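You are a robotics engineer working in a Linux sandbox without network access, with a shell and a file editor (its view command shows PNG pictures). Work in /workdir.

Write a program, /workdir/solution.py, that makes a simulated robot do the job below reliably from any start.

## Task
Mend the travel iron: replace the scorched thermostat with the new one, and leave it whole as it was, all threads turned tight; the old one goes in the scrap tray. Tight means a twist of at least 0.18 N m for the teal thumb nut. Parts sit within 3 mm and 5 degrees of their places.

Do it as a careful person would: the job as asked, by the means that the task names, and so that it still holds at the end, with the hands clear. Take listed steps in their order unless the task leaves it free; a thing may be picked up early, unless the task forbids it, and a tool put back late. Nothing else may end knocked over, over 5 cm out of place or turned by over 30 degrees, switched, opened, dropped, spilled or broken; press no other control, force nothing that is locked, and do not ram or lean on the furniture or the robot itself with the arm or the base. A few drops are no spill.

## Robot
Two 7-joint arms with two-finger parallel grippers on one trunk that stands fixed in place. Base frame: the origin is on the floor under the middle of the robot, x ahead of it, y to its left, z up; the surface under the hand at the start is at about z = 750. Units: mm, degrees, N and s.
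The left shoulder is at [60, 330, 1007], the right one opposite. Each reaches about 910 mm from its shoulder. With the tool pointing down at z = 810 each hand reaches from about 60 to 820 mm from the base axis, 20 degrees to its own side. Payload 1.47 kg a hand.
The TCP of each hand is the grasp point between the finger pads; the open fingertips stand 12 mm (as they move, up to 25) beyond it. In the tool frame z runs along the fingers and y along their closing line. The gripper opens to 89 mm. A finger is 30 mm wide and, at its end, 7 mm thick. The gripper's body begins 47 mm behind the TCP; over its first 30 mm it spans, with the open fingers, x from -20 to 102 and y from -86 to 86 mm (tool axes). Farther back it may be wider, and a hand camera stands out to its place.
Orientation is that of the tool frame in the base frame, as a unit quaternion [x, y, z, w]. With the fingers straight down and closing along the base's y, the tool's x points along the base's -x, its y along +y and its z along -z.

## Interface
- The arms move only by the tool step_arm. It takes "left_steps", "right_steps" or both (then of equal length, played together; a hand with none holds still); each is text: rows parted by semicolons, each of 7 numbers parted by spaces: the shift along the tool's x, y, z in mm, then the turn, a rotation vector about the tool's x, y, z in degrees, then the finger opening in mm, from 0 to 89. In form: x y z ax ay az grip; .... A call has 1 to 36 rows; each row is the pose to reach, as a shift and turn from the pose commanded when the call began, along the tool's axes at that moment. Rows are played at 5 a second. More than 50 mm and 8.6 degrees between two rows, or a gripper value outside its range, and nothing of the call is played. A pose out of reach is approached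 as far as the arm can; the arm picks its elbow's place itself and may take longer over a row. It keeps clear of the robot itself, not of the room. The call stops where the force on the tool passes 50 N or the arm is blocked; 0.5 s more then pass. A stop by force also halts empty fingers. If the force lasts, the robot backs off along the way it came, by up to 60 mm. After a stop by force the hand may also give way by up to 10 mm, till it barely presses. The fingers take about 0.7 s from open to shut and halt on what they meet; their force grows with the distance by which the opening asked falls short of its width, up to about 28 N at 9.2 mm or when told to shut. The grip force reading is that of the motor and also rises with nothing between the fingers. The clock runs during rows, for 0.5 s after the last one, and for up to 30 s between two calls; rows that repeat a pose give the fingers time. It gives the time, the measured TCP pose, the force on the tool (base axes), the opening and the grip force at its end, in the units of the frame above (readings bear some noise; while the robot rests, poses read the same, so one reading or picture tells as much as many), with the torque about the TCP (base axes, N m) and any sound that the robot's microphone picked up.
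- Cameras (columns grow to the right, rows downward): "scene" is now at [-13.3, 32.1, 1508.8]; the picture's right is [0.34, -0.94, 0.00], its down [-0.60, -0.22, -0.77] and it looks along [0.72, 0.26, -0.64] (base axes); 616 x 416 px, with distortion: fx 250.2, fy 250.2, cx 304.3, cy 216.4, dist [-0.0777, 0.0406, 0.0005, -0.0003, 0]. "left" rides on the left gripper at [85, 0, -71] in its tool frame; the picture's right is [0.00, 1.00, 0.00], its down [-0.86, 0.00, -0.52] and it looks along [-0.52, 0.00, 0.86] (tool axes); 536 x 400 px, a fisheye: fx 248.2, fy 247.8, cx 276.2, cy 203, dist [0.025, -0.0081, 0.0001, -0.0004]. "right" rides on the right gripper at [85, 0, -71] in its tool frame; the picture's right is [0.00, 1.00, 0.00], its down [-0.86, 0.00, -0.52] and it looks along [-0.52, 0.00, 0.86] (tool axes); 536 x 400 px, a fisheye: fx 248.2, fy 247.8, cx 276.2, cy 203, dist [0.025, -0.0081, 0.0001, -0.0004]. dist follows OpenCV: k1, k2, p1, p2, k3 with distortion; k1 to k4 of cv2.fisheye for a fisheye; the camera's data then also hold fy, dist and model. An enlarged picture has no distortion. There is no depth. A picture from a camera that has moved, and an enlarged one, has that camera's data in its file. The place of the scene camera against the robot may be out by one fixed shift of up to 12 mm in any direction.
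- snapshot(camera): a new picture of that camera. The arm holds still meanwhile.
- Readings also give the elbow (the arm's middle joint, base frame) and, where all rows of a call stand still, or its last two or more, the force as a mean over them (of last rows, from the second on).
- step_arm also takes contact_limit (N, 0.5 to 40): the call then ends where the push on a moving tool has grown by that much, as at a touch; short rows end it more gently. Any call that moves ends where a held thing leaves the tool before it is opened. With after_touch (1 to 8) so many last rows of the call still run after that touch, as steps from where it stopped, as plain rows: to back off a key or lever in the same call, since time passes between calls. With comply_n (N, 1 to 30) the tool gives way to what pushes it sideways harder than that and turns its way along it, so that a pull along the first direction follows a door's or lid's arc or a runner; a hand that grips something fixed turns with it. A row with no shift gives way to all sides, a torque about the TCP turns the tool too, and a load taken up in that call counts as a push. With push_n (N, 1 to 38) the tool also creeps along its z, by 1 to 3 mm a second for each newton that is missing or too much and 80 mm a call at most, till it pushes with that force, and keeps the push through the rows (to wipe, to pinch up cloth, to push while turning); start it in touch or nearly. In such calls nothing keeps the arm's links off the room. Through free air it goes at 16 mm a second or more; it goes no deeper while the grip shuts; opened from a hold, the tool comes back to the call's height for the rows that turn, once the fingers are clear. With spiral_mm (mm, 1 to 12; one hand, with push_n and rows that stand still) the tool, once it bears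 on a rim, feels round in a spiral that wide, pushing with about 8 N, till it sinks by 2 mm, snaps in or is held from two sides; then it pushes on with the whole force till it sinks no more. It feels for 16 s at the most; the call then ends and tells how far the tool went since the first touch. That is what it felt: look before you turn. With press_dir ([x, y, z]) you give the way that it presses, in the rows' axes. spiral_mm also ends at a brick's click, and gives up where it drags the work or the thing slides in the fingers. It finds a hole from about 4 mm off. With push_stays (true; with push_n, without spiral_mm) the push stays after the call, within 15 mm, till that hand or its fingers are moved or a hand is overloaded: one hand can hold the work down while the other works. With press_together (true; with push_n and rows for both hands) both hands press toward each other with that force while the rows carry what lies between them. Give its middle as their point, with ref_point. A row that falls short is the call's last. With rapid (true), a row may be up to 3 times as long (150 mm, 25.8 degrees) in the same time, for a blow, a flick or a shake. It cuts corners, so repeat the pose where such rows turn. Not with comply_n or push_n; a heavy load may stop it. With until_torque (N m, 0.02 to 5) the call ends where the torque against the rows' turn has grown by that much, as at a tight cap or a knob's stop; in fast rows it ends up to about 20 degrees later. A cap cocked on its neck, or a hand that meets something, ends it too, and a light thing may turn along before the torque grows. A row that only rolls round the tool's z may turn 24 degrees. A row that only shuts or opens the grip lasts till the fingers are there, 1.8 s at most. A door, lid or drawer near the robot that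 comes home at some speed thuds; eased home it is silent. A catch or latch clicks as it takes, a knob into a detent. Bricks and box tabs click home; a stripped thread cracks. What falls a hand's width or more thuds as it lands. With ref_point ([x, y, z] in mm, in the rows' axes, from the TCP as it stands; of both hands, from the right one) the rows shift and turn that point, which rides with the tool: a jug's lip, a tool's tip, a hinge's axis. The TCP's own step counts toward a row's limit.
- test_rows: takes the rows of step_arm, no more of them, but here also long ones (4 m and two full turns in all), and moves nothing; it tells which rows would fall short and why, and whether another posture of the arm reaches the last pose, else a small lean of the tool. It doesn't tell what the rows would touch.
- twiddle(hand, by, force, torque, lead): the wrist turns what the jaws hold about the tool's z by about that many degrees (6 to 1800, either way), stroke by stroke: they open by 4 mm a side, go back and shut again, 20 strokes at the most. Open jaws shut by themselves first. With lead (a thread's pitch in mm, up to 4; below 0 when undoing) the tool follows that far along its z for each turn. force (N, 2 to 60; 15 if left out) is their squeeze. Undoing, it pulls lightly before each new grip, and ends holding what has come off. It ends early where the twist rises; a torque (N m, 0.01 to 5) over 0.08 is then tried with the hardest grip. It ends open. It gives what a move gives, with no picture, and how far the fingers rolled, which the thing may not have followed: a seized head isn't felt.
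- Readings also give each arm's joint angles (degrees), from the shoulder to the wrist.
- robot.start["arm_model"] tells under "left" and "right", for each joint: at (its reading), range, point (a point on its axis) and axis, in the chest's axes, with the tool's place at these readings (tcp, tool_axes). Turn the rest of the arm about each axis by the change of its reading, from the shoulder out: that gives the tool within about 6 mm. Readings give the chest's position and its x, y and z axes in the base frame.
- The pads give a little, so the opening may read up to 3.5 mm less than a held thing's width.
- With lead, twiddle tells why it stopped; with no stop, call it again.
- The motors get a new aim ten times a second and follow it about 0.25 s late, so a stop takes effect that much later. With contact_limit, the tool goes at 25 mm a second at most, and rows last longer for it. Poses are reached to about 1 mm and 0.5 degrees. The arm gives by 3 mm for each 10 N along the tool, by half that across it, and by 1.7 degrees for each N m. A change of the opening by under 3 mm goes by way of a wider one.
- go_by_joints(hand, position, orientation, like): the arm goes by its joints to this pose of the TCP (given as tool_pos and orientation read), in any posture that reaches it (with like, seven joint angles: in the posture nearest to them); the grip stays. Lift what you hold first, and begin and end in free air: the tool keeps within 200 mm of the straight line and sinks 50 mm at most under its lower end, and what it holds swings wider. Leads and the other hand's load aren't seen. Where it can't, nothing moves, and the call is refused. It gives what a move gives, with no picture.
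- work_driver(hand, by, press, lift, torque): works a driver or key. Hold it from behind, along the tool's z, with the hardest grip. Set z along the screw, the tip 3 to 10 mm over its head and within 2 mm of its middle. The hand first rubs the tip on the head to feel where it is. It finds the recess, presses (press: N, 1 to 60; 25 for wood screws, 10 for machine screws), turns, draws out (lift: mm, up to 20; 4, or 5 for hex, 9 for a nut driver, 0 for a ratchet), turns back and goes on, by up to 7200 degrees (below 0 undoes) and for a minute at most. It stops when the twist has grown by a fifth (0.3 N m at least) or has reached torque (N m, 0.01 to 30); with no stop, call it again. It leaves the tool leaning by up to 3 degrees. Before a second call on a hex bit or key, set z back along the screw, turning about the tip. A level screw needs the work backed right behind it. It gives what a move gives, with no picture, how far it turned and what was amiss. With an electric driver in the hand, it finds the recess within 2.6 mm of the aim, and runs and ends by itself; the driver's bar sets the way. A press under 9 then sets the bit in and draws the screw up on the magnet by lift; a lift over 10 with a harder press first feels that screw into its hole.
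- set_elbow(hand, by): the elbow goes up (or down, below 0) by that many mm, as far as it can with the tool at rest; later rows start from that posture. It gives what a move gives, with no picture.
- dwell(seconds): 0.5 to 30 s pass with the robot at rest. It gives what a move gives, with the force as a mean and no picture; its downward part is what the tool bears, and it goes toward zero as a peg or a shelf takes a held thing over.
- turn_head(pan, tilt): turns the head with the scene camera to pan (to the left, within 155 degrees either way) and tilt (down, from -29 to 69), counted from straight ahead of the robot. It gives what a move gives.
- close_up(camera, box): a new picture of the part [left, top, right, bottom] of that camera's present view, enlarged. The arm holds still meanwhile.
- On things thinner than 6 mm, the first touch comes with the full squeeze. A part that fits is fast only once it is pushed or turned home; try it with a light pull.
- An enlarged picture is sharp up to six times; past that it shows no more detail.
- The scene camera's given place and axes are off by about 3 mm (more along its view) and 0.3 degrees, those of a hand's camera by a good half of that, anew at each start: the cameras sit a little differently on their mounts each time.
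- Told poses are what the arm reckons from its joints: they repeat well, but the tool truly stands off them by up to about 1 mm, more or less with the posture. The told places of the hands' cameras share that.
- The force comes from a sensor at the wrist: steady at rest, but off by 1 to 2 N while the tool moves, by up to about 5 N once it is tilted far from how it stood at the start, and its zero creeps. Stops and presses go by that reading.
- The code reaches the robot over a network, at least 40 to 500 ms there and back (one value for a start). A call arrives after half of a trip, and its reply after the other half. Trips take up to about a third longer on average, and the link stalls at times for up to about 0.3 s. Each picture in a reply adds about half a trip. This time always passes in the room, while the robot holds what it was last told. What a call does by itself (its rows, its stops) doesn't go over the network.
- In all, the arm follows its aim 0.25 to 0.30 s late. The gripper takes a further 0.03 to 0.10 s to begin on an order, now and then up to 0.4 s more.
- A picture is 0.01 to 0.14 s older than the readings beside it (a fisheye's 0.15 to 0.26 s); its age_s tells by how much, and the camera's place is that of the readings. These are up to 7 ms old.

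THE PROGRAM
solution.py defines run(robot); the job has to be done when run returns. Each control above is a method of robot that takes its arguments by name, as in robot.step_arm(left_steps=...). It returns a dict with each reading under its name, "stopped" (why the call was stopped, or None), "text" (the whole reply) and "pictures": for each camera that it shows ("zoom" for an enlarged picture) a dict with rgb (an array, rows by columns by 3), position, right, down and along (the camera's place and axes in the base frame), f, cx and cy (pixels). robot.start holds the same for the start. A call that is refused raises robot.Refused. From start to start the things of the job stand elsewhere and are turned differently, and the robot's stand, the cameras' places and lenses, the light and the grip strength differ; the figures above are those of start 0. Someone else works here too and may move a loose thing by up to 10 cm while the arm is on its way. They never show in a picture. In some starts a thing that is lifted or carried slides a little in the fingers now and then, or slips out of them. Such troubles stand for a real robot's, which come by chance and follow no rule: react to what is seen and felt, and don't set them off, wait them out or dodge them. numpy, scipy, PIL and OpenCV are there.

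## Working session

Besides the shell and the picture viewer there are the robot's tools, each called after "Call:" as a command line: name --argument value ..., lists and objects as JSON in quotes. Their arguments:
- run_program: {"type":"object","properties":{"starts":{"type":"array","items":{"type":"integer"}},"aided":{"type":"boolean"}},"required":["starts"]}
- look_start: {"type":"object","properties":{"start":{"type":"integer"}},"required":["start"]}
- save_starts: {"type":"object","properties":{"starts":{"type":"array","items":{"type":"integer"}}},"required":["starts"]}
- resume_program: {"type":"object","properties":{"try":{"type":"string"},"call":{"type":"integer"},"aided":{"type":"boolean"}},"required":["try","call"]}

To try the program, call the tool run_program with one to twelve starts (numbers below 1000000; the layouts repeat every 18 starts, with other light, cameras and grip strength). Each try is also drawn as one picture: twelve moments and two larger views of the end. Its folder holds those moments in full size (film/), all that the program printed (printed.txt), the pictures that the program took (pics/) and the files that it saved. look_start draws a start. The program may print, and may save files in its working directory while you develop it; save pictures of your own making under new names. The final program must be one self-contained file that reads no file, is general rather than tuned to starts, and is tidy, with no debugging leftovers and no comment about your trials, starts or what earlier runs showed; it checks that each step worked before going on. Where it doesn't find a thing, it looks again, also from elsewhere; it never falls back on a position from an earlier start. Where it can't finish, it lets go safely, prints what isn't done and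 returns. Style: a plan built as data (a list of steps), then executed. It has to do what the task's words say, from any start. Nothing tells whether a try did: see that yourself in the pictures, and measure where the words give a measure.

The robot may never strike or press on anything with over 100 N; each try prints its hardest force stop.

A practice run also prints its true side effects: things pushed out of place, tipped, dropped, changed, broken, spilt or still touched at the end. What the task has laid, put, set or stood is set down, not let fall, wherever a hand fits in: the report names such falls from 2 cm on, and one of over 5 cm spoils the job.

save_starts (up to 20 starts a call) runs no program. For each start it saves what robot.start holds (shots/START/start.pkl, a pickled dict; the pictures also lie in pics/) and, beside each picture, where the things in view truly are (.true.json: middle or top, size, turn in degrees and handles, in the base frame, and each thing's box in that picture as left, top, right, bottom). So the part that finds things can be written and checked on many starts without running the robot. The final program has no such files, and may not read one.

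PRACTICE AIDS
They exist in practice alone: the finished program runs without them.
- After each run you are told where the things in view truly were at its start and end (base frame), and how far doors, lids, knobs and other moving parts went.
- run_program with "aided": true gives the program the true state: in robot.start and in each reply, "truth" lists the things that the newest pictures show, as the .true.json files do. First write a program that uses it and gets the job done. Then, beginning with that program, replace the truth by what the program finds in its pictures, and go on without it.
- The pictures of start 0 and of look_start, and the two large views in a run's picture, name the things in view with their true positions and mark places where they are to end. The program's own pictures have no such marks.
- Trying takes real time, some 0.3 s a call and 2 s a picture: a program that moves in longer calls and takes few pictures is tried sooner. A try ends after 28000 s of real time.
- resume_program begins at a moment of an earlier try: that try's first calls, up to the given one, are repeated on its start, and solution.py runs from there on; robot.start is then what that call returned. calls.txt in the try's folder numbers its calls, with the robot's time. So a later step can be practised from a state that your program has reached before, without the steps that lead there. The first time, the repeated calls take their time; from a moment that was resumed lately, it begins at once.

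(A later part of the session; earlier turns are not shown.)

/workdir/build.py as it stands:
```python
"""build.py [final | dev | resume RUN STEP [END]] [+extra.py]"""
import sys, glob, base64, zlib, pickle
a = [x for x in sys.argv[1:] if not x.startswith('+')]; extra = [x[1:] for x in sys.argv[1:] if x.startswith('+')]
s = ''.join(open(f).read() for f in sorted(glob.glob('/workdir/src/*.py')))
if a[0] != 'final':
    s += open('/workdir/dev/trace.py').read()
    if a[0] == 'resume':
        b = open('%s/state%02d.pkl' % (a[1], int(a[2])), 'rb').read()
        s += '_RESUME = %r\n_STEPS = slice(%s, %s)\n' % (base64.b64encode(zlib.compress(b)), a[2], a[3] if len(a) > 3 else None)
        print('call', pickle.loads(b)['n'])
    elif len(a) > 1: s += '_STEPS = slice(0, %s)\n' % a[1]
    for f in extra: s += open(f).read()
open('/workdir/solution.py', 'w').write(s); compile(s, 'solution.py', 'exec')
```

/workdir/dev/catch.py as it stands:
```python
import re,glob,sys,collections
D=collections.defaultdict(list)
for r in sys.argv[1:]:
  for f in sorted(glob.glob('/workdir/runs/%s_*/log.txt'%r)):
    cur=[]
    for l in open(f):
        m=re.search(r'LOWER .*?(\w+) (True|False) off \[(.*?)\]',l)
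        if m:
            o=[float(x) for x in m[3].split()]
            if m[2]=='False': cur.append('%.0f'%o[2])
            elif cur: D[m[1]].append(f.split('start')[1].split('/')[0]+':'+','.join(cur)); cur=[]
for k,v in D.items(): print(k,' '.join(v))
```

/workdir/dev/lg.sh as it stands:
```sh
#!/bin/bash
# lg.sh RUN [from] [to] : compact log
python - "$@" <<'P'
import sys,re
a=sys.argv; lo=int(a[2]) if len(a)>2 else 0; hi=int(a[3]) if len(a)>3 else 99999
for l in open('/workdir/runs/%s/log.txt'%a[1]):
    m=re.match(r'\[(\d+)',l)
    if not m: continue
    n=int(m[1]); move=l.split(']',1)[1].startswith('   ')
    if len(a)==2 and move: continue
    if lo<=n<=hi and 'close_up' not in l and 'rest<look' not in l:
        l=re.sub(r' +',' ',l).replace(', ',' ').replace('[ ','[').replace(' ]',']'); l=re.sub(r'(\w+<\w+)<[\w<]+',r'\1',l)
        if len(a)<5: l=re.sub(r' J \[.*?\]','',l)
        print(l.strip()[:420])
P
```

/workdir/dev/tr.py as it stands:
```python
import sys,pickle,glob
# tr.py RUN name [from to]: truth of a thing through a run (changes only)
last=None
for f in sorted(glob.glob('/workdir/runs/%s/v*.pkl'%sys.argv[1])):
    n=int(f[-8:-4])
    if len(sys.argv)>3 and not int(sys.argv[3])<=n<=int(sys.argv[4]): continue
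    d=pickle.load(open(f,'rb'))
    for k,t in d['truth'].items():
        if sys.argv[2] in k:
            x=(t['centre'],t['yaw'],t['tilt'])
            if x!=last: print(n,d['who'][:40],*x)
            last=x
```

Call:
run_program --starts '[51,30,53,36,37,38,39,40,41,42,43,62]' --aided true

```text
start 51: the program ran to its end; ended at 1016 s after 503 calls; force stops 0; side effects: none; picture: runs/023_start51/film.png
truly, at the start (base frame, mm): new thermostat middle [543.0, -115.0, 770.0], turned -48.0 degrees; teal iron skirt middle [543.0, 52.0, 780.0], turned -90.0 degrees; grey heat wheel middle [543.0, 30.0, 805.0], turned -90.0 degrees; blue water tank middle [543.0, 93.0, 814.0], turned -90.0 degrees; white iron handle middle [543.0, 33.0, 828.0], turned -90.0 degrees; teal thumb nut middle [543.0, 82.0, 867.0], turned -90.0 degrees; scrap tray top [663.0, -200.0, 754.0], turned -90.0 degrees; scrap tray middle [663.0, -200.0, 762.0], turned -90.0 degrees; iron soleplate middle [543.0, 52.0, 813.0], turned -90.0 degrees
truly, at the end (base frame, mm): new thermostat middle [544.0, 32.0, 790.0], turned -89.0 degrees; teal iron skirt middle [543.0, 53.0, 780.0], turned -90.0 degrees; grey heat wheel middle [544.0, 31.0, 805.0], turned -89.0 degrees; blue water tank middle [543.0, 95.0, 814.0], turned -90.0 degrees; white iron handle middle [543.0, 34.0, 828.0], turned -89.0 degrees; teal thumb nut middle [543.0, 84.0, 867.0], turned 39.0 degrees; scorched thermostat middle [662.0, -201.0, 774.0], turned -88.0 degrees; scrap tray top [663.0, -200.0, 754.0], turned -90.0 degrees
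The iron is mended.

start 30: the program ran to its end; ended at 1177 s after 502 calls; force stops 0; side effects: none; picture: runs/023_start30/film.png
truly, at the start (base frame, mm): new thermostat middle [655.0, -86.0, 770.0], turned 107.0 degrees; teal iron skirt middle [643.0, 102.0, 780.0], turned -90.0 degrees; grey heat wheel middle [643.0, 80.0, 805.0], turned -90.0 degrees; blue water tank middle [643.0, 143.0, 814.0], turned -90.0 degrees; white iron handle middle [643.0, 83.0, 828.0], turned -90.0 degrees; teal thumb nut middle [643.0, 132.0, 867.0], turned -90.0 degrees; scrap tray top [578.0, -189.0, 754.0], turned -129.0 degrees; scrap tray middle [578.0, -189.0, 762.0], turned -129.0 degrees; iron soleplate middle [643.0, 102.0, 813.0], turned -90.0 degrees
truly, at the end (base frame, mm): new thermostat middle [643.0, 79.0, 790.0], turned 90.0 degrees; teal iron skirt middle [643.0, 102.0, 780.0], turned -90.0 degrees; grey heat wheel middle [644.0, 80.0, 805.0], turned -89.0 degrees; blue water tank middle [643.0, 143.0, 814.0], turned -90.0 degrees; white iron handle middle [643.0, 83.0, 828.0], turned -90.0 degrees; teal thumb nut middle [643.0, 131.0, 867.0], turned 43.0 degrees; scorched thermostat middle [579.0, -189.0, 774.0], turned -39.0 degrees; scrap tray top [578.0, -189.0, 754.0], turned -129.0 degrees
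The iron is mended.

start 53: the program ran to its end; ended at 1154 s after 529 calls; force stops 0; side effects: none; picture: runs/023_start53/film.png
truly, at the start (base frame, mm): new thermostat middle [655.0, 124.0, 770.0], turned 55.0 degrees; teal iron skirt middle [543.0, 102.0, 780.0], turned -90.0 degrees; grey heat wheel middle [543.0, 80.0, 805.0], turned -90.0 degrees; blue water tank middle [543.0, 143.0, 814.0], turned -90.0 degrees; white iron handle middle [543.0, 83.0, 828.0], turned -90.0 degrees; teal thumb nut middle [543.0, 132.0, 867.0], turned -90.0 degrees; scrap tray top [430.0, -183.0, 754.0], turned 139.0 degrees; scrap tray middle [430.0, -183.0, 762.0], turned 139.0 degrees; iron soleplate middle [543.0, 102.0, 813.0], turned -90.0 degrees
truly, at the end (base frame, mm): new thermostat middle [544.0, 80.0, 790.0], turned 90.0 degrees; teal iron skirt middle [544.0, 103.0, 780.0], turned -90.0 degrees; grey heat wheel middle [545.0, 81.0, 805.0], turned -90.0 degrees; blue water tank middle [544.0, 144.0, 814.0], turned -90.0 degrees; white iron handle middle [544.0, 84.0, 828.0], turned -90.0 degrees; teal thumb nut middle [544.0, 132.0, 867.0], turned 47.0 degrees; scorched thermostat middle [430.0, -182.0, 774.0], turned -131.0 degrees; scrap tray top [430.0, -183.0, 754.0], turned 139.0 degrees
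The iron is mended.

start 36: the program ran to its end; ended at 1070 s after 483 calls; force stops 0; side effects: none; picture: runs/023_start36/film.png
truly, at the start (base frame, mm): new thermostat middle [461.0, -129.0, 770.0], turned 174.0 degrees; teal iron skirt middle [643.0, 152.0, 780.0], turned -90.0 degrees; grey heat wheel middle [643.0, 130.0, 805.0], turned -90.0 degrees; blue water tank middle [643.0, 193.0, 814.0], turned -90.0 degrees; white iron handle middle [643.0, 133.0, 828.0], turned -90.0 degrees; teal thumb nut middle [643.0, 182.0, 867.0], turned -90.0 degrees; scrap tray top [562.0, -122.0, 754.0], turned -2.0 degrees; scrap tray middle [562.0, -122.0, 762.0], turned -2.0 degrees
truly, at the end (base frame, mm): new thermostat middle [643.0, 130.0, 790.0], turned 90.0 degrees; teal iron skirt middle [643.0, 152.0, 780.0], turned -90.0 degrees; grey heat wheel middle [644.0, 129.0, 805.0], turned -89.0 degrees; blue water tank middle [643.0, 193.0, 814.0], turned -89.0 degrees; white iron handle middle [643.0, 133.0, 828.0], turned -90.0 degrees; teal thumb nut middle [643.0, 182.0, 867.0], turned 43.0 degrees; scorched thermostat middle [563.0, -122.0, 774.0], turned -92.0 degrees; scrap tray top [562.0, -122.0, 754.0], turned -2.0 degrees
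Trying again: the skirt slipped out of the fingers.
The iron is mended.

start 37: the program ran to its end; ended at 1063 s after 488 calls; force stops 0; side effects: none; picture: runs/023_start37/film.png
truly, at the start (base frame, mm): new thermostat middle [583.0, 72.0, 770.0], turned 122.0 degrees; teal iron skirt middle [743.0, 202.0, 780.0], turned -90.0 degrees; grey heat wheel middle [743.0, 180.0, 805.0], turned -90.0 degrees; blue water tank middle [743.0, 243.0, 814.0], turned -90.0 degrees; white iron handle middle [743.0, 183.0, 828.0], turned -90.0 degrees; teal thumb nut middle [743.0, 232.0, 867.0], turned -90.0 degrees; scrap tray top [768.0, -19.0, 754.0], turned 123.0 degrees
truly, at the end (base frame, mm): new thermostat middle [744.0, 179.0, 790.0], turned 91.0 degrees; teal iron skirt middle [743.0, 202.0, 780.0], turned -89.0 degrees; grey heat wheel middle [744.0, 179.0, 805.0], turned -88.0 degrees; blue water tank middle [742.0, 242.0, 814.0], turned -89.0 degrees; white iron handle middle [743.0, 182.0, 828.0], turned -89.0 degrees; teal thumb nut middle [743.0, 232.0, 867.0], turned 42.0 degrees; scorched thermostat middle [761.0, -7.0, 774.0], turned -27.0 degrees; scrap tray top [768.0, -19.0, 754.0], turned 123.0 degrees
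Trying again: the skirt is not where it should be.
The iron is mended.

start 38: the program ran to its end; ended at 1157 s after 491 calls; force stops 0; side effects: none; picture: runs/023_start38/film.png
truly, at the start (base frame, mm): new thermostat middle [591.0, -13.0, 770.0], turned 118.0 degrees; teal iron skirt middle [693.0, 202.0, 780.0], turned -90.0 degrees; grey heat wheel middle [693.0, 180.0, 805.0], turned -90.0 degrees; blue water tank middle [693.0, 243.0, 814.0], turned -90.0 degrees; white iron handle middle [693.0, 183.0, 828.0], turned -90.0 degrees; teal thumb nut middle [693.0, 232.0, 867.0], turned -90.0 degrees; scrap tray top [714.0, 13.0, 754.0], turned -158.0 degrees
truly, at the end (base frame, mm): new thermostat middle [693.0, 179.0, 790.0], turned 90.0 degrees; teal iron skirt middle [693.0, 201.0, 780.0], turned -91.0 degrees; grey heat wheel middle [694.0, 179.0, 805.0], turned -89.0 degrees; blue water tank middle [694.0, 242.0, 814.0], turned -91.0 degrees; white iron handle middle [693.0, 183.0, 828.0], turned -90.0 degrees; teal thumb nut middle [693.0, 231.0, 867.0], turned -73.0 degrees; scorched thermostat middle [702.0, 7.0, 774.0], turned -68.0 degrees; scrap tray top [714.0, 13.0, 754.0], turned -158.0 degrees
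Trying again: the fingers did not shut on the thumb nut.
The iron is mended.

start 39: the program ran to its end; ended at 1050 s after 510 calls; force stops 0; side effects: none; picture: runs/023_start39/film.png
truly, at the start (base frame, mm): new thermostat middle [657.0, -37.0, 770.0], turned 79.0 degrees; teal iron skirt middle [643.0, 152.0, 780.0], turned -90.0 degrees; grey heat wheel middle [643.0, 130.0, 805.0], turned -90.0 degrees; blue water tank middle [643.0, 193.0, 814.0], turned -90.0 degrees; white iron handle middle [643.0, 133.0, 828.0], turned -90.0 degrees; teal thumb nut middle [643.0, 182.0, 867.0], turned -90.0 degrees; scrap tray top [763.0, -100.0, 754.0], turned -90.0 degrees
truly, at the end (base frame, mm): new thermostat middle [644.0, 129.0, 790.0], turned 91.0 degrees; teal iron skirt middle [644.0, 151.0, 780.0], turned -89.0 degrees; grey heat wheel middle [644.0, 129.0, 805.0], turned -88.0 degrees; blue water tank middle [643.0, 192.0, 814.0], turned -89.0 degrees; white iron handle middle [643.0, 133.0, 828.0], turned -89.0 degrees; teal thumb nut middle [643.0, 182.0, 867.0], turned 40.0 degrees; scorched thermostat middle [763.0, -100.0, 774.0], turned -1.0 degrees; scrap tray top [763.0, -100.0, 754.0], turned -90.0 degrees
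The iron is mended.

start 40: the program ran to its end; ended at 1162 s after 548 calls; force stops 0; side effects: none; picture: runs/023_start40/film.png
truly, at the start (base frame, mm): new thermostat middle [698.0, -103.0, 770.0], turned -28.0 degrees; teal iron skirt middle [693.0, 152.0, 780.0], turned -90.0 degrees; grey heat wheel middle [693.0, 130.0, 805.0], turned -90.0 degrees; blue water tank middle [693.0, 193.0, 814.0], turned -90.0 degrees; white iron handle middle [693.0, 133.0, 828.0], turned -90.0 degrees; teal thumb nut middle [693.0, 182.0, 867.0], turned -90.0 degrees; scrap tray top [586.0, -123.0, 754.0], turned -120.0 degrees; scrap tray middle [586.0, -123.0, 762.0], turned -120.0 degrees; iron soleplate middle [693.0, 152.0, 813.0], turned -90.0 degrees
truly, at the end (base frame, mm): new thermostat middle [694.0, 130.0, 790.0], turned -89.0 degrees; teal iron skirt middle [693.0, 152.0, 780.0], turned -89.0 degrees; grey heat wheel middle [694.0, 130.0, 805.0], turned -88.0 degrees; blue water tank middle [692.0, 192.0, 814.0], turned -88.0 degrees; white iron handle middle [693.0, 133.0, 828.0], turned -89.0 degrees; teal thumb nut middle [692.0, 182.0, 867.0], turned 40.0 degrees; scorched thermostat middle [586.0, -123.0, 774.0], turned -30.0 degrees; scrap tray top [586.0, -123.0, 754.0], turned -120.0 degrees
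Trying again: the new thermostat is not where it should be.
The iron is mended.

start 41: the program ran to its end; ended at 1057 s after 458 calls; force stops 0; side effects: none; picture: runs/023_start41/film.png
truly, at the start (base frame, mm): new thermostat middle [426.0, 11.0, 770.0], turned 41.0 degrees; teal iron skirt middle [593.0, 202.0, 780.0], turned -90.0 degrees; grey heat wheel middle [593.0, 180.0, 805.0], turned -90.0 degrees; blue water tank middle [593.0, 243.0, 814.0], turned -90.0 degrees; white iron handle middle [593.0, 183.0, 828.0], turned -90.0 degrees; teal thumb nut middle [593.0, 232.0, 867.0], turned -90.0 degrees; scrap tray top [529.0, -90.0, 754.0], turned 99.0 degrees; scrap tray middle [529.0, -90.0, 762.0], turned 99.0 degrees; iron soleplate middle [593.0, 202.0, 813.0], turned -90.0 degrees
truly, at the end (base frame, mm): new thermostat middle [594.0, 180.0, 790.0], turned 90.0 degrees; teal iron skirt middle [594.0, 202.0, 780.0], turned -90.0 degrees; grey heat wheel middle [595.0, 179.0, 805.0], turned -89.0 degrees; blue water tank middle [594.0, 242.0, 814.0], turned -90.0 degrees; white iron handle middle [593.0, 183.0, 828.0], turned -90.0 degrees; teal thumb nut middle [594.0, 232.0, 867.0], turned 64.0 degrees; scorched thermostat middle [531.0, -90.0, 774.0], turned -81.0 degrees; scrap tray top [529.0, -90.0, 754.0], turned 99.0 degrees
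The iron is mended.

start 42: the program ran to its end; ended at 1066 s after 506 calls; force stops 0; side effects: none; picture: runs/023_start42/film.png
truly, at the start (base frame, mm): new thermostat middle [624.0, -52.0, 770.0], turned 168.0 degrees; teal iron skirt middle [643.0, 102.0, 780.0], turned -90.0 degrees; grey heat wheel middle [643.0, 80.0, 805.0], turned -90.0 degrees; blue water tank middle [643.0, 143.0, 814.0], turned -90.0 degrees; white iron handle middle [643.0, 83.0, 828.0], turned -90.0 degrees; teal thumb nut middle [643.0, 132.0, 867.0], turned -90.0 degrees; scrap tray top [650.0, -153.0, 754.0], turned 93.0 degrees; scrap tray middle [650.0, -153.0, 762.0], turned 93.0 degrees
truly, at the end (base frame, mm): new thermostat middle [643.0, 79.0, 790.0], turned 91.0 degrees; teal iron skirt middle [642.0, 102.0, 780.0], turned -89.0 degrees; grey heat wheel middle [643.0, 79.0, 805.0], turned -89.0 degrees; blue water tank middle [641.0, 142.0, 814.0], turned -89.0 degrees; white iron handle middle [643.0, 82.0, 828.0], turned -88.0 degrees; teal thumb nut middle [642.0, 132.0, 867.0], turned 41.0 degrees; scorched thermostat middle [651.0, -153.0, 774.0], turned -87.0 degrees; scrap tray top [650.0, -153.0, 754.0], turned 93.0 degrees
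Trying again: the left arm stopped on its way: stopped in row 15 (left hand): the held thing left the tool; the commanded pose is now the measured one.
The iron is mended.

start 43: the program ran to its end; ended at 1174 s after 487 calls; force stops 0; side effects: none; picture: runs/023_start43/film.png
truly, at the start (base frame, mm): new thermostat middle [618.0, 34.0, 770.0], turned -56.0 degrees; teal iron skirt middle [593.0, 202.0, 780.0], turned -90.0 degrees; grey heat wheel middle [593.0, 180.0, 805.0], turned -90.0 degrees; blue water tank middle [593.0, 243.0, 814.0], turned -90.0 degrees; white iron handle middle [593.0, 183.0, 828.0], turned -90.0 degrees; teal thumb nut middle [593.0, 232.0, 867.0], turned -90.0 degrees; scrap tray top [713.0, -50.0, 754.0], turned -90.0 degrees; iron soleplate middle [593.0, 202.0, 813.0], turned -90.0 degrees
truly, at the end (base frame, mm): new thermostat middle [593.0, 179.0, 790.0], turned -89.0 degrees; teal iron skirt middle [592.0, 201.0, 780.0], turned -89.0 degrees; grey heat wheel middle [593.0, 179.0, 805.0], turned -89.0 degrees; blue water tank middle [592.0, 242.0, 814.0], turned -89.0 degrees; white iron handle middle [593.0, 182.0, 828.0], turned -89.0 degrees; teal thumb nut middle [592.0, 232.0, 867.0], turned 22.0 degrees; scorched thermostat middle [713.0, -66.0, 774.0], turned -90.0 degrees; scrap tray top [713.0, -50.0, 754.0], turned -90.0 degrees
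The iron is mended.

start 62: the program ran to its end; ended at 1152 s after 501 calls; force stops 0; side effects: none; picture: runs/023_start62/film.png
truly, at the start (base frame, mm): new thermostat middle [665.0, -35.0, 770.0], turned 41.0 degrees; teal iron skirt middle [693.0, 152.0, 780.0], turned -90.0 degrees; grey heat wheel middle [693.0, 130.0, 805.0], turned -90.0 degrees; blue water tank middle [693.0, 193.0, 814.0], turned -90.0 degrees; white iron handle middle [693.0, 133.0, 828.0], turned -90.0 degrees; teal thumb nut middle [693.0, 182.0, 867.0], turned -90.0 degrees; scrap tray top [813.0, -100.0, 754.0], turned -90.0 degrees; iron soleplate middle [693.0, 152.0, 813.0], turned -90.0 degrees
truly, at the end (base frame, mm): teal iron skirt middle [692.0, 151.0, 780.0], turned -89.0 degrees; grey heat wheel middle [694.0, 129.0, 805.0], turned -88.0 degrees; blue water tank middle [692.0, 192.0, 814.0], turned -89.0 degrees; white iron handle middle [693.0, 132.0, 828.0], turned -89.0 degrees; teal thumb nut middle [693.0, 182.0, 867.0], turned 38.0 degrees; scorched thermostat middle [814.0, -114.0, 774.0], turned 0.0 degrees; scrap tray top [813.0, -100.0, 754.0], turned -90.0 degrees
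The iron is mended.
```

```bash
cd /workdir; for r in runs/023_*; do echo == $r; grep -E "CAL|MISHAP" $r/log.txt | cut -c1-230; done; python dev/catch.py 023 2>&1 | tail -40
```

```text
== runs/023_start30
[31 52] CAL left bias [0. 0. 0.] [-0.43  0.24  2.11] [ 0.04 -0.02 -0.23] plate [642.99 102.13 749.34  -0.     0.    89.89] sole [643.01 102.16 749.34  -0.    -0.    89.92] cpu 4.9
[199 504] CAL right bias [ 0.26 -0.17 -1.95] [-1.35 -0.42  0.4 ] [-0.25 -0.27  0.43] plate [642.99 102.13 749.34  -0.     0.    89.89] sole [643.01 102.16 749.34  -0.    -0.    89.92] cpu 1.9
== runs/023_start36
[31 48] CAL left bias [0. 0. 0.] [-1.61  1.    0.62] [-0.08 -0.12  0.04] plate [644.11 151.07 750.68  -0.    -0.    89.86] sole [643.76 151.11 750.68  -0.    -0.    89.83] cpu 4.9
[246 550] MISHAP ('the skirt slipped out of the fingers',)
== runs/023_start37
[32 47] CAL left bias [0. 0. 0.] [-1.39 -0.33  1.51] [0.14 0.07 0.12] plate [742.78 201.67 749.1    0.    -0.    89.97] sole [742.88 201.66 749.1    0.    -0.    89.95] cpu 5.1
[278 579] MISHAP ('the skirt is not where it should be',)
== runs/023_start38
[32 54] CAL left bias [0. 0. 0.] [ 0.67  2.11 -3.5 ] [0.19 0.13 0.07] plate [693.06 202.08 749.46  -0.    -0.    89.98] sole [693.02 202.18 749.46  -0.    -0.    90.01] cpu 4.7
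[389 801] MISHAP ('the fingers did not shut on the thumb nut',)
== runs/023_start39
[30 42] CAL left bias [0. 0. 0.] [-1.02  1.33  1.87] [ 0.02 -0.   -0.11] plate [644.04 152.71 750.06  -0.    -0.    90.06] sole [643.82 152.77 750.06  -0.    -0.    90.09] cpu 5.0
[237 508] CAL right bias [0.74 0.59 0.27] [-0.73  1.22  1.3 ] [-0.14 -0.1   0.06] plate [644.04 152.71 750.06  -0.    -0.    90.06] sole [643.82 152.77 750.06  -0.    -0.    90.09] cpu 1.5
== runs/023_start40
[31 45] CAL left bias [0. 0. 0.] [-0.1  -0.31  0.68] [-0.12  0.11  0.02] plate [693.05 151.99 749.12  -0.    -0.    89.96] sole [692.99 152.05 749.12  -0.    -0.    90.01] cpu 4.5
[244 530] CAL right bias [-0.31 -0.12 -1.45] [2.47 0.57 0.3 ] [-0.06 -0.11  0.19] plate [693.05 151.99 749.12  -0.    -0.    89.96] sole [692.55 153.11 749.12  -0.    -0.    90.48] cpu 1.6
[250 538] MISHAP ('the new thermostat is not where it should be',)
== runs/023_start41
[31 49] CAL left bias [0. 0. 0.] [ 2.8   0.67 -1.  ] [ 0.04 -0.09 -0.02] plate [593.49 201.47 750.09  -0.    -0.    89.96] sole [593.35 201.66 750.09  -0.    -0.    89.98] cpu 4.6
== runs/023_start42
[30 44] CAL left bias [0. 0. 0.] [-0.06 -0.8   0.05] [0.01 0.14 0.06] plate [642.8  101.37 749.05  -0.    -0.    89.99] sole [642.8  101.62 749.05  -0.    -0.    90.01] cpu 4.8
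[203 454] CAL right bias [-0.4  -0.5  -0.38] [ 1.16 -0.38  4.74] [-0.14  0.14 -0.16] plate [642.8  101.37 749.05  -0.    -0.    89.99] sole [642.8  101.62 749.05  -0.    -0.    90.01] cpu 1.9
[288 573] MISHAP ('the left arm stopped on its way: stopped in row 15 (left hand): the held thing left the tool; the commanded pose is now the measured one',)
== runs/023_start43
[30 50] CAL left bias [0. 0. 0.] [-1.51  1.2   0.95] [-0.18  0.09 -0.11] plate [593.33 200.67 749.9   -0.    -0.    89.77] sole [593.24 200.73 749.9   -0.    -0.    89.77] cpu 5.0
[228 571] CAL right bias [ 0.26 -1.34  0.6 ] [-0.24  0.69  0.37] [ 0.1  -0.13 -0.03] plate [593.33 200.67 749.9   -0.    -0.    89.77] sole [593.24 200.73 749.9   -0.    -0.    89.77] cpu 1.4
== runs/023_start51
[31 43] CAL left bias [0. 0. 0.] [ 3.39  1.03 -2.63] [0.35 0.02 0.02] plate [543.34  51.63 749.53  -0.    -0.    89.97] sole [543.16  51.79 749.53  -0.    -0.    89.97] cpu 4.9
[203 454] CAL right bias [-0.64 -0.04 -0.72] [1.26 2.33 2.83] [0.08 0.07 0.13] plate [543.34  51.63 749.53  -0.    -0.    89.97] sole [543.16  51.79 749.53  -0.    -0.    89.97] cpu 1.9
== runs/023_start53
[31 43] CAL left bias [0. 0. 0.] [ 1.    0.74 -1.06] [-0.2   0.01 -0.  ] plate [543.07 102.08 749.14  -0.    -0.    89.97] sole [542.97 102.16 749.14  -0.    -0.    89.97] cpu 4.5
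== runs/023_start62
[32 50] CAL left bias [0. 0. 0.] [ 0.41 -0.19 -3.  ] [-0.13  0.06  0.14] plate [693.   151.83 749.44  -0.    -0.    89.93] sole [692.98 151.87 749.44  -0.    -0.    89.92] cpu 4.8
[236 554] CAL right bias [-0.33 -0.86 -1.85] [ 0.61 -2.12  0.71] [ 0.12 -0.06  0.02] plate [693.   151.83 749.44  -0.    -0.    89.93] sole [692.98 151.87 749.44  -0.    -0.    89.92] cpu 1.4
skirt 30:64,62,63 38:65 51:63,61
tank 36:71 42:61 51:61,61 62:61,61
handle 38:28 39:38,28,27 41:29
nut 39:10 51:10
thermostat 51:6
```

View /workdir/runs/023_start62/film.png

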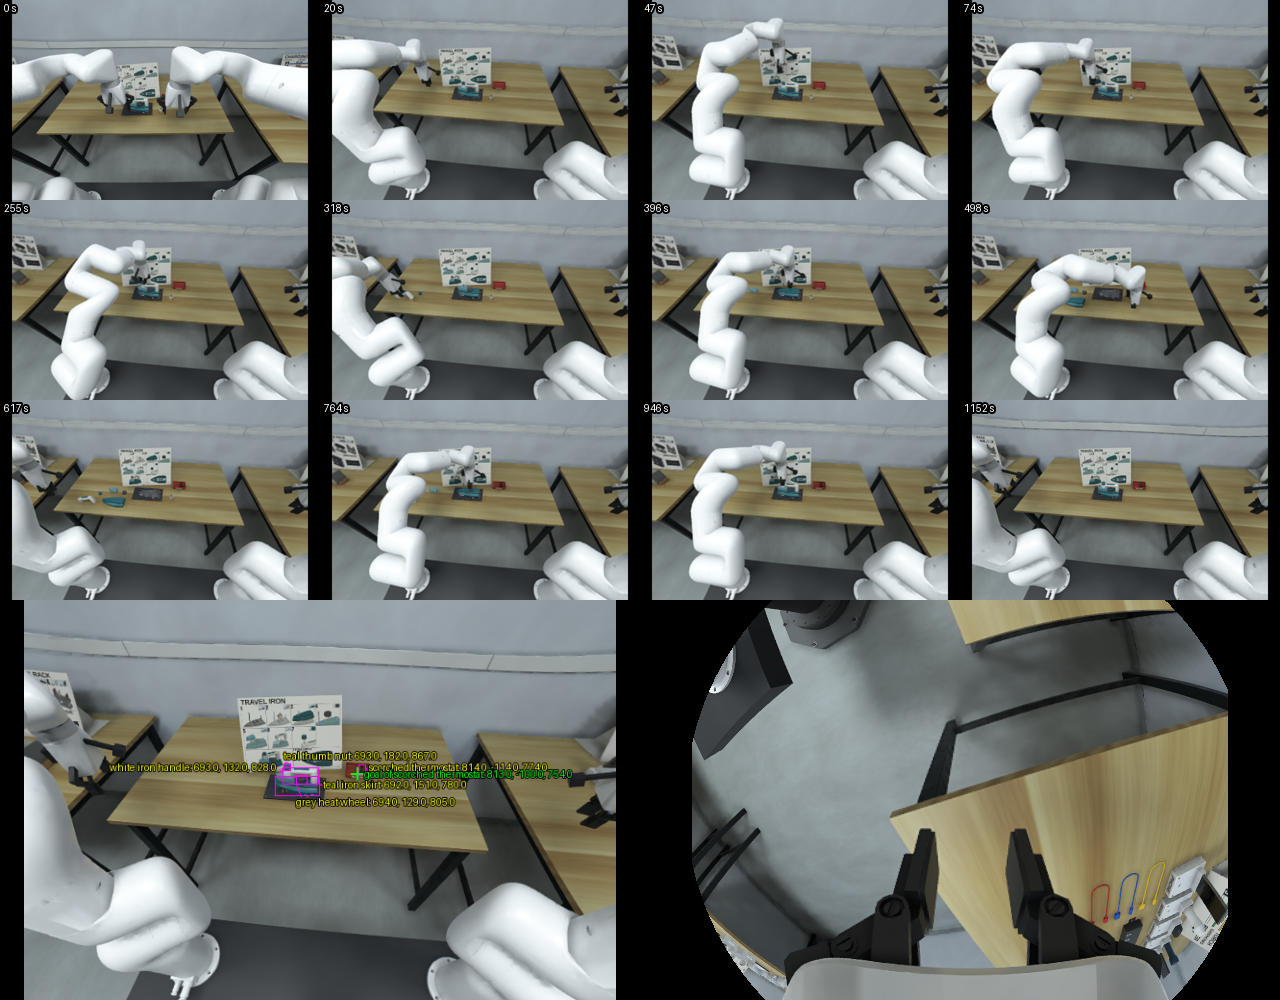

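```bash
cd /workdir && python dev/tr.py runs/023_start62 "new thermostat" | tail -4; echo; python dev/tr.py runs/023_start37 skirt | head -20; echo; python dev/tr.py runs/023_start38 nut | head -20; echo; python dev/tr.py runs/023_start40 "new thermostat" | head; echo; python dev/tr.py runs/023_start36 skirt | head -20; echo; python dev/tr.py runs/023_start42 skirt | head -20
```

```text
(no output)
```

```bash
cd /workdir && python build.py final && python dev/lint.py; wc solution.py; grep -n -i -E "truth|debug|trial|start [0-9]|open\(" solution.py
```

```text
unused globals ['run']
unused attrs []
unknown attrs set()
long []
 1688  9551 78955 solution.py
```

```bash
cd /workdir && cat dev/tr.py; cat dev/f.sh dev/ev.sh
```

```text
import sys,pickle,glob
# tr.py RUN name [from to]: truth of a thing through a run (changes only)
last=None
for f in sorted(glob.glob('/workdir/runs/%s/v*.pkl'%sys.argv[1])):
    n=int(f[-8:-4])
    if len(sys.argv)>3 and not int(sys.argv[3])<=n<=int(sys.argv[4]): continue
    d=pickle.load(open(f,'rb'))
    for k,t in d['truth'].items():
        if sys.argv[2] in k:
            x=(t['centre'],t['yaw'],t['tilt'])
            if x!=last: print(n,d['who'][:40],*x)
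            last=x
#!/bin/bash
# f.sh RUN from to [grep] [width]
/workdir/dev/lg.sh $1 $2 $3 | grep -E "${4:-.}" | sed -E 's/ M \[[^]]*\]//; s/moved \[[^]]*\]//; s/track<//' | cut -c1-${5:-190}; echo
#!/bin/bash
# ev.sh RUN from [to]: events
/workdir/dev/f.sh $1 $2 ${3:-9999} 'EXAMINE|MISHAP|ROUTE|LOWER|STOP.*reach' 260 | sed -E 's/q 0\./q ./; s/([0-9])\.[0-9]+([] ])/\1\2/g; s/([0-9])\.([] ])/\1\2/g; s/ cpu.*//' | cut -c1-150
```

```bash
cd /workdir && python dev/tr.py 023_start62 "new thermostat" | tail -4; echo; python dev/tr.py 023_start37 skirt 200 300; echo; python dev/tr.py 023_start38 nut 300 410; echo; python dev/tr.py 023_start40 "new thermostat" 0 270; echo; python dev/tr.py 023_start36 skirt 230 270; echo; python dev/tr.py 023_start42 skirt 270 310; dev/ev.sh 023_start42 270 330
```

```text
298 view<look<check_hold<hover [693.0, 130.0, 854.0] 91.0 0
313 view<look<measure_iron<insert [694.0, 131.0, 790.0] 91.0 0
375 view<look<measure_iron<insert [694.0, 130.0, 790.0] 91.0 0
488 view<look<measure_iron<insert [694.0, 129.0, 790.0] 91.0 0

201 view<look<sees<measure [640.0, -40.0, 768.0] -90.0 0
278 view<look<sees<measure [573.0, 9.0, 768.0] -89.0 0

306 view<look<measure_iron<insert [660.0, 601.0, 759.0] 90.0 0
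399 view<scene_view<take_stock<recover [621.0, 666.0, 759.0] 89.0 0

5 view<scene_view<overview<find_iron [698.0, -103.0, 770.0] -28.0 0
250 view<look<sees<measure [665.0, -187.0, 770.0] -34.0 0

232 view<look<measure_iron<insert [529.0, 411.0, 768.0] -90.0 0
246 view<look<check_hold<pick [527.0, 400.0, 768.0] -83.0 0

273 view<look<measure_iron<insert [530.0, 360.0, 768.0] -90.0 0
287 view<look<check_hold<pick [530.0, 361.0, 815.0] -90.0 0
297 view<scene_view<take_stock<recover [535.0, 251.0, 771.0] -92.0 6
[275 552] ROUTE skirt left grip [-14 0 45 0 0 0] to [642 102 762 -0 0 90] True
[288 573] MISHAP ('the left arm stopped on its way: stopped in row 15 (left hand): the held thing left the tool; the commanded pose is now the measure
[316 607] EXAMINE skirt [529 240 766] q .83 [536 250 753 -5 -2 87]
[322 635] ROUTE skirt left grip [-14 0 45 0 0 0] to [642 103 762 -0 0 90] True
```

```bash
cd /workdir && python build.py final && md5sum solution.py && cp solution.py /tmp/final_v1.py
```

```text
9bedfd585e03c556b64a26ac69f64c63  solution.py
```

Call:
run_program --starts '[100,101,102,103,104,105,106,107,108,109,110,111]'

```text
start 100: the program ran to its end; ended at 947 s after 456 calls; force stops 0; side effects: none; picture: runs/024_start100/film.png
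truly, at the start (base frame, mm): new thermostat middle [435.0, -146.0, 770.0], turned -148.0 degrees; teal iron skirt middle [543.0, 52.0, 780.0], turned -90.0 degrees; grey heat wheel middle [543.0, 30.0, 805.0], turned -90.0 degrees; blue water tank middle [543.0, 93.0, 814.0], turned -90.0 degrees; white iron handle middle [543.0, 33.0, 828.0], turned -90.0 degrees; teal thumb nut middle [543.0, 82.0, 867.0], turned -90.0 degrees; scrap tray top [484.0, -244.0, 754.0], turned -93.0 degrees; scrap tray middle [484.0, -244.0, 762.0], turned -93.0 degrees; iron soleplate middle [543.0, 52.0, 813.0], turned -90.0 degrees
truly, at the end (base frame, mm): new thermostat middle [543.0, 29.0, 790.0], turned -90.0 degrees; teal iron skirt middle [544.0, 52.0, 780.0], turned -90.0 degrees; grey heat wheel middle [544.0, 29.0, 805.0], turned -89.0 degrees; blue water tank middle [543.0, 93.0, 814.0], turned -90.0 degrees; white iron handle middle [543.0, 33.0, 828.0], turned -90.0 degrees; teal thumb nut middle [543.0, 82.0, 867.0], turned 45.0 degrees; scorched thermostat middle [485.0, -229.0, 774.0], turned -94.0 degrees; scrap tray top [484.0, -244.0, 754.0], turned -93.0 degrees
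The iron is mended.

start 101: the program ran to its end; ended at 1020 s after 429 calls; force stops 0; side effects: none; picture: runs/024_start101/film.png
truly, at the start (base frame, mm): new thermostat middle [520.0, 46.0, 770.0], turned -131.0 degrees; teal iron skirt middle [643.0, 202.0, 780.0], turned -90.0 degrees; grey heat wheel middle [643.0, 180.0, 805.0], turned -90.0 degrees; blue water tank middle [643.0, 243.0, 814.0], turned -90.0 degrees; white iron handle middle [643.0, 183.0, 828.0], turned -90.0 degrees; teal thumb nut middle [643.0, 232.0, 867.0], turned -90.0 degrees; scrap tray top [661.0, -16.0, 754.0], turned -9.0 degrees
truly, at the end (base frame, mm): new thermostat middle [643.0, 180.0, 790.0], turned -90.0 degrees; teal iron skirt middle [643.0, 202.0, 780.0], turned -91.0 degrees; grey heat wheel middle [644.0, 180.0, 805.0], turned -91.0 degrees; blue water tank middle [644.0, 242.0, 814.0], turned -90.0 degrees; white iron handle middle [643.0, 182.0, 828.0], turned -90.0 degrees; teal thumb nut middle [643.0, 232.0, 867.0], turned 46.0 degrees; scorched thermostat middle [662.0, -17.0, 774.0], turned -99.0 degrees; scrap tray top [661.0, -16.0, 754.0], turned -9.0 degrees
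The iron is mended.

start 102: the program ran to its end; ended at 1102 s after 495 calls; force stops 0; side effects: none; picture: runs/024_start102/film.png
truly, at the start (base frame, mm): new thermostat middle [655.0, -86.0, 770.0], turned 107.0 degrees; teal iron skirt middle [643.0, 102.0, 780.0], turned -90.0 degrees; grey heat wheel middle [643.0, 80.0, 805.0], turned -90.0 degrees; blue water tank middle [643.0, 143.0, 814.0], turned -90.0 degrees; white iron handle middle [643.0, 83.0, 828.0], turned -90.0 degrees; teal thumb nut middle [643.0, 132.0, 867.0], turned -90.0 degrees; scrap tray top [578.0, -189.0, 754.0], turned -129.0 degrees; scrap tray middle [578.0, -189.0, 762.0], turned -129.0 degrees; iron soleplate middle [643.0, 102.0, 813.0], turned -90.0 degrees
truly, at the end (base frame, mm): new thermostat middle [643.0, 80.0, 790.0], turned 90.0 degrees; teal iron skirt middle [643.0, 102.0, 780.0], turned -90.0 degrees; grey heat wheel middle [643.0, 81.0, 805.0], turned -90.0 degrees; blue water tank middle [643.0, 143.0, 814.0], turned -89.0 degrees; white iron handle middle [643.0, 83.0, 828.0], turned -90.0 degrees; teal thumb nut middle [643.0, 132.0, 867.0], turned 46.0 degrees; scorched thermostat middle [578.0, -190.0, 774.0], turned -39.0 degrees; scrap tray top [578.0, -189.0, 754.0], turned -129.0 degrees
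The iron is mended.

start 103: the program ran to its end; ended at 1227 s after 552 calls; force stops 0; side effects: none; picture: runs/024_start103/film.png
truly, at the start (base frame, mm): new thermostat middle [518.0, -227.0, 770.0], turned 135.0 degrees; teal iron skirt middle [693.0, 52.0, 780.0], turned -90.0 degrees; grey heat wheel middle [693.0, 30.0, 805.0], turned -90.0 degrees; blue water tank middle [693.0, 93.0, 814.0], turned -90.0 degrees; white iron handle middle [693.0, 33.0, 828.0], turned -90.0 degrees; teal thumb nut middle [693.0, 82.0, 867.0], turned -90.0 degrees; scrap tray top [559.0, -22.0, 754.0], turned 50.0 degrees; scrap tray middle [559.0, -22.0, 762.0], turned 50.0 degrees
truly, at the end (base frame, mm): new thermostat middle [693.0, 30.0, 790.0], turned 91.0 degrees; teal iron skirt middle [693.0, 52.0, 780.0], turned -89.0 degrees; grey heat wheel middle [693.0, 29.0, 805.0], turned -89.0 degrees; blue water tank middle [691.0, 93.0, 814.0], turned -89.0 degrees; white iron handle middle [693.0, 33.0, 828.0], turned -89.0 degrees; teal thumb nut middle [692.0, 82.0, 867.0], turned -56.0 degrees; scorched thermostat middle [557.0, -19.0, 774.0], turned -41.0 degrees; scrap tray top [559.0, -22.0, 754.0], turned 50.0 degrees
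Trying again: the skirt slipped out of the fingers.
The iron is mended.

start 104: the program ran to its end; ended at 1000 s after 430 calls; force stops 0; side effects: none; picture: runs/024_start104/film.png
truly, at the start (base frame, mm): new thermostat middle [516.0, -154.0, 770.0], turned 113.0 degrees; teal iron skirt middle [543.0, 202.0, 780.0], turned -90.0 degrees; grey heat wheel middle [543.0, 180.0, 805.0], turned -90.0 degrees; blue water tank middle [543.0, 243.0, 814.0], turned -90.0 degrees; white iron handle middle [543.0, 183.0, 828.0], turned -90.0 degrees; teal thumb nut middle [543.0, 232.0, 867.0], turned -90.0 degrees; scrap tray top [663.0, -50.0, 754.0], turned -90.0 degrees; iron soleplate middle [543.0, 202.0, 813.0], turned -90.0 degrees
truly, at the end (base frame, mm): new thermostat middle [544.0, 179.0, 790.0], turned 91.0 degrees; teal iron skirt middle [543.0, 202.0, 780.0], turned -89.0 degrees; grey heat wheel middle [544.0, 180.0, 805.0], turned -88.0 degrees; blue water tank middle [543.0, 243.0, 814.0], turned -89.0 degrees; white iron handle middle [543.0, 183.0, 828.0], turned -89.0 degrees; teal thumb nut middle [543.0, 232.0, 867.0], turned 41.0 degrees; scorched thermostat middle [663.0, -36.0, 774.0], turned -90.0 degrees; scrap tray top [663.0, -50.0, 754.0], turned -90.0 degrees
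The iron is mended.

start 105: the program ran to its end; ended at 1021 s after 467 calls; force stops 0; side effects: none; picture: runs/024_start105/film.png
truly, at the start (base frame, mm): new thermostat middle [543.0, -115.0, 770.0], turned -48.0 degrees; teal iron skirt middle [543.0, 52.0, 780.0], turned -90.0 degrees; grey heat wheel middle [543.0, 30.0, 805.0], turned -90.0 degrees; blue water tank middle [543.0, 93.0, 814.0], turned -90.0 degrees; white iron handle middle [543.0, 33.0, 828.0], turned -90.0 degrees; teal thumb nut middle [543.0, 82.0, 867.0], turned -90.0 degrees; scrap tray top [663.0, -200.0, 754.0], turned -90.0 degrees; iron soleplate middle [543.0, 52.0, 813.0], turned -90.0 degrees
truly, at the end (base frame, mm): new thermostat middle [544.0, 29.0, 790.0], turned -90.0 degrees; teal iron skirt middle [544.0, 51.0, 780.0], turned -90.0 degrees; grey heat wheel middle [544.0, 29.0, 805.0], turned -90.0 degrees; blue water tank middle [543.0, 93.0, 814.0], turned -90.0 degrees; white iron handle middle [544.0, 33.0, 828.0], turned -90.0 degrees; teal thumb nut middle [544.0, 81.0, 867.0], turned 33.0 degrees; scorched thermostat middle [663.0, -201.0, 774.0], turned -89.0 degrees; scrap tray top [663.0, -200.0, 754.0], turned -90.0 degrees
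The iron is mended.

start 106: the program ran to its end; ended at 1061 s after 530 calls; force stops 0; side effects: none; picture: runs/024_start106/film.png
truly, at the start (base frame, mm): new thermostat middle [667.0, -65.0, 770.0], turned 113.0 degrees; teal iron skirt middle [693.0, 102.0, 780.0], turned -90.0 degrees; grey heat wheel middle [693.0, 80.0, 805.0], turned -90.0 degrees; blue water tank middle [693.0, 143.0, 814.0], turned -90.0 degrees; white iron handle middle [693.0, 83.0, 828.0], turned -90.0 degrees; teal thumb nut middle [693.0, 132.0, 867.0], turned -90.0 degrees; scrap tray top [536.0, -33.0, 754.0], turned -16.0 degrees; scrap tray middle [536.0, -33.0, 762.0], turned -16.0 degrees; iron soleplate middle [693.0, 102.0, 813.0], turned -90.0 degrees
truly, at the end (base frame, mm): new thermostat middle [693.0, 79.0, 790.0], turned 90.0 degrees; teal iron skirt middle [694.0, 101.0, 780.0], turned -91.0 degrees; grey heat wheel middle [694.0, 79.0, 805.0], turned -90.0 degrees; blue water tank middle [694.0, 143.0, 814.0], turned -90.0 degrees; white iron handle middle [693.0, 83.0, 828.0], turned -90.0 degrees; teal thumb nut middle [693.0, 132.0, 867.0], turned 43.0 degrees; scorched thermostat middle [537.0, -34.0, 774.0], turned -106.0 degrees; scrap tray top [536.0, -33.0, 754.0], turned -16.0 degrees
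The iron is mended.

start 107: the program ran to its end; ended at 1526 s after 701 calls; force stops 0; side effects: none; picture: runs/024_start107/film.png
truly, at the start (base frame, mm): new thermostat middle [655.0, 124.0, 770.0], turned 55.0 degrees; teal iron skirt middle [543.0, 102.0, 780.0], turned -90.0 degrees; grey heat wheel middle [543.0, 80.0, 805.0], turned -90.0 degrees; blue water tank middle [543.0, 143.0, 814.0], turned -90.0 degrees; white iron handle middle [543.0, 83.0, 828.0], turned -90.0 degrees; teal thumb nut middle [543.0, 132.0, 867.0], turned -90.0 degrees; scrap tray top [430.0, -183.0, 754.0], turned 139.0 degrees; iron soleplate middle [543.0, 102.0, 813.0], turned -90.0 degrees; scrap tray middle [430.0, -183.0, 762.0], turned 139.0 degrees
truly, at the end (base frame, mm): new thermostat middle [544.0, 81.0, 790.0], turned 91.0 degrees; teal iron skirt middle [543.0, 102.0, 780.0], turned -89.0 degrees; grey heat wheel middle [544.0, 80.0, 805.0], turned -89.0 degrees; blue water tank middle [542.0, 144.0, 814.0], turned -89.0 degrees; white iron handle middle [543.0, 84.0, 828.0], turned -89.0 degrees; teal thumb nut middle [543.0, 133.0, 867.0], turned 11.0 degrees; scorched thermostat middle [430.0, -184.0, 774.0], turned -131.0 degrees; scrap tray top [430.0, -183.0, 754.0], turned 139.0 degrees
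Trying again: the left arm stopped on its way: stopped in row 20 (left hand): the held thing left the tool; the commanded pose is now the measured one.
Trying again: the skirt slipped out of the fingers.
Trying again: the skirt slipped out of the fingers.
Trying again: the skirt is not where it should be.
The iron is mended.

start 108: the program ran to its end; ended at 1006 s after 428 calls; force stops 0; side effects: none; picture: runs/024_start108/film.png
truly, at the start (base frame, mm): new thermostat middle [461.0, -129.0, 770.0], turned 174.0 degrees; teal iron skirt middle [643.0, 152.0, 780.0], turned -90.0 degrees; grey heat wheel middle [643.0, 130.0, 805.0], turned -90.0 degrees; blue water tank middle [643.0, 193.0, 814.0], turned -90.0 degrees; white iron handle middle [643.0, 133.0, 828.0], turned -90.0 degrees; teal thumb nut middle [643.0, 182.0, 867.0], turned -90.0 degrees; scrap tray top [562.0, -122.0, 754.0], turned -2.0 degrees; scrap tray middle [562.0, -122.0, 762.0], turned -2.0 degrees
truly, at the end (base frame, mm): new thermostat middle [644.0, 130.0, 790.0], turned 91.0 degrees; teal iron skirt middle [644.0, 151.0, 780.0], turned -89.0 degrees; grey heat wheel middle [644.0, 129.0, 805.0], turned -88.0 degrees; white iron handle middle [643.0, 132.0, 828.0], turned -89.0 degrees; teal thumb nut middle [643.0, 182.0, 867.0], turned 50.0 degrees; scorched thermostat middle [563.0, -123.0, 774.0], turned -92.0 degrees; scrap tray top [562.0, -122.0, 754.0], turned -2.0 degrees
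The iron is mended.

start 109: the program ran to its end; ended at 1091 s after 531 calls; force stops 0; side effects: none; picture: runs/024_start109/film.png
truly, at the start (base frame, mm): new thermostat middle [583.0, 71.0, 770.0], turned 122.0 degrees; teal iron skirt middle [743.0, 202.0, 780.0], turned -90.0 degrees; grey heat wheel middle [743.0, 180.0, 805.0], turned -90.0 degrees; blue water tank middle [743.0, 243.0, 814.0], turned -90.0 degrees; white iron handle middle [743.0, 183.0, 828.0], turned -90.0 degrees; teal thumb nut middle [743.0, 232.0, 867.0], turned -90.0 degrees; scrap tray top [768.0, -19.0, 754.0], turned 123.0 degrees
truly, at the end (base frame, mm): new thermostat middle [744.0, 180.0, 790.0], turned 90.0 degrees; teal iron skirt middle [743.0, 202.0, 780.0], turned -90.0 degrees; grey heat wheel middle [744.0, 179.0, 805.0], turned -90.0 degrees; blue water tank middle [744.0, 243.0, 814.0], turned -90.0 degrees; white iron handle middle [743.0, 182.0, 828.0], turned -90.0 degrees; teal thumb nut middle [744.0, 232.0, 867.0], turned 39.0 degrees; scorched thermostat middle [761.0, -7.0, 774.0], turned -28.0 degrees; scrap tray top [768.0, -19.0, 754.0], turned 123.0 degrees
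Trying again: the left arm stopped on its way: stopped in row 10 (left hand): the held thing left the tool; the commanded pose is now the measured one.
The iron is mended.

start 110: the program ran to its end; ended at 988 s after 433 calls; force stops 0; side effects: none; picture: runs/024_start110/film.png
truly, at the start (base frame, mm): new thermostat middle [591.0, -13.0, 770.0], turned 118.0 degrees; teal iron skirt middle [693.0, 202.0, 780.0], turned -90.0 degrees; grey heat wheel middle [693.0, 180.0, 805.0], turned -90.0 degrees; blue water tank middle [693.0, 243.0, 814.0], turned -90.0 degrees; white iron handle middle [693.0, 183.0, 828.0], turned -90.0 degrees; teal thumb nut middle [693.0, 232.0, 867.0], turned -90.0 degrees; scrap tray top [714.0, 13.0, 754.0], turned -158.0 degrees; iron soleplate middle [693.0, 202.0, 813.0], turned -90.0 degrees
truly, at the end (base frame, mm): new thermostat middle [694.0, 179.0, 790.0], turned 91.0 degrees; teal iron skirt middle [693.0, 202.0, 780.0], turned -89.0 degrees; grey heat wheel middle [694.0, 179.0, 805.0], turned -87.0 degrees; blue water tank middle [692.0, 243.0, 814.0], turned -89.0 degrees; white iron handle middle [693.0, 183.0, 828.0], turned -89.0 degrees; teal thumb nut middle [692.0, 232.0, 867.0], turned 45.0 degrees; scorched thermostat middle [702.0, 8.0, 774.0], turned -68.0 degrees; scrap tray top [714.0, 13.0, 754.0], turned -158.0 degrees
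The iron is mended.

start 111: the program ran to its end; ended at 1065 s after 518 calls; force stops 0; side effects: none; picture: runs/024_start111/film.png
truly, at the start (base frame, mm): new thermostat middle [657.0, -37.0, 770.0], turned 79.0 degrees; teal iron skirt middle [643.0, 152.0, 780.0], turned -90.0 degrees; grey heat wheel middle [643.0, 130.0, 805.0], turned -90.0 degrees; blue water tank middle [643.0, 193.0, 814.0], turned -90.0 degrees; white iron handle middle [643.0, 133.0, 828.0], turned -90.0 degrees; teal thumb nut middle [643.0, 182.0, 867.0], turned -90.0 degrees; scrap tray top [763.0, -100.0, 754.0], turned -90.0 degrees; iron soleplate middle [643.0, 152.0, 813.0], turned -90.0 degrees
truly, at the end (base frame, mm): new thermostat middle [643.0, 129.0, 790.0], turned 91.0 degrees; teal iron skirt middle [643.0, 151.0, 780.0], turned -89.0 degrees; grey heat wheel middle [643.0, 128.0, 805.0], turned -88.0 degrees; blue water tank middle [643.0, 192.0, 814.0], turned -89.0 degrees; white iron handle middle [643.0, 132.0, 828.0], turned -89.0 degrees; teal thumb nut middle [643.0, 181.0, 867.0], turned 39.0 degrees; scorched thermostat middle [760.0, -99.0, 774.0], turned 0.0 degrees; scrap tray top [763.0, -100.0, 754.0], turned -90.0 degrees
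The iron is mended.
```

```bash
cd /workdir; ls runs/024_start108 runs/024_start108/film; ls runs/024_start108/pics | tail -8; grep -n twiddle runs/024_start103/calls.txt | cut -c1-400 | tail -5
```

```text
runs/024_start108:
calls.txt
film
film.png
pics
printed.txt
solution.py

runs/024_start108/film:
00_0s.png
01_19s.png
02_39s.png
03_71s.png
04_252s.png
05_297s.png
06_372s.png
07_438s.png
08_544s.png
09_671s.png
10_806s.png
11_1006s.png
456_zoom.json
456_zoom.png
460_zoom.json
460_zoom.png
465_zoom.json
465_zoom.png
466_zoom.json
466_zoom.png
526:526 1100.8 s twiddle
528:528 1130.4 s twiddle
530:530 1160.7 s twiddle
532:532 1187.4 s twiddle
534:534 1203.0 s twiddle
```

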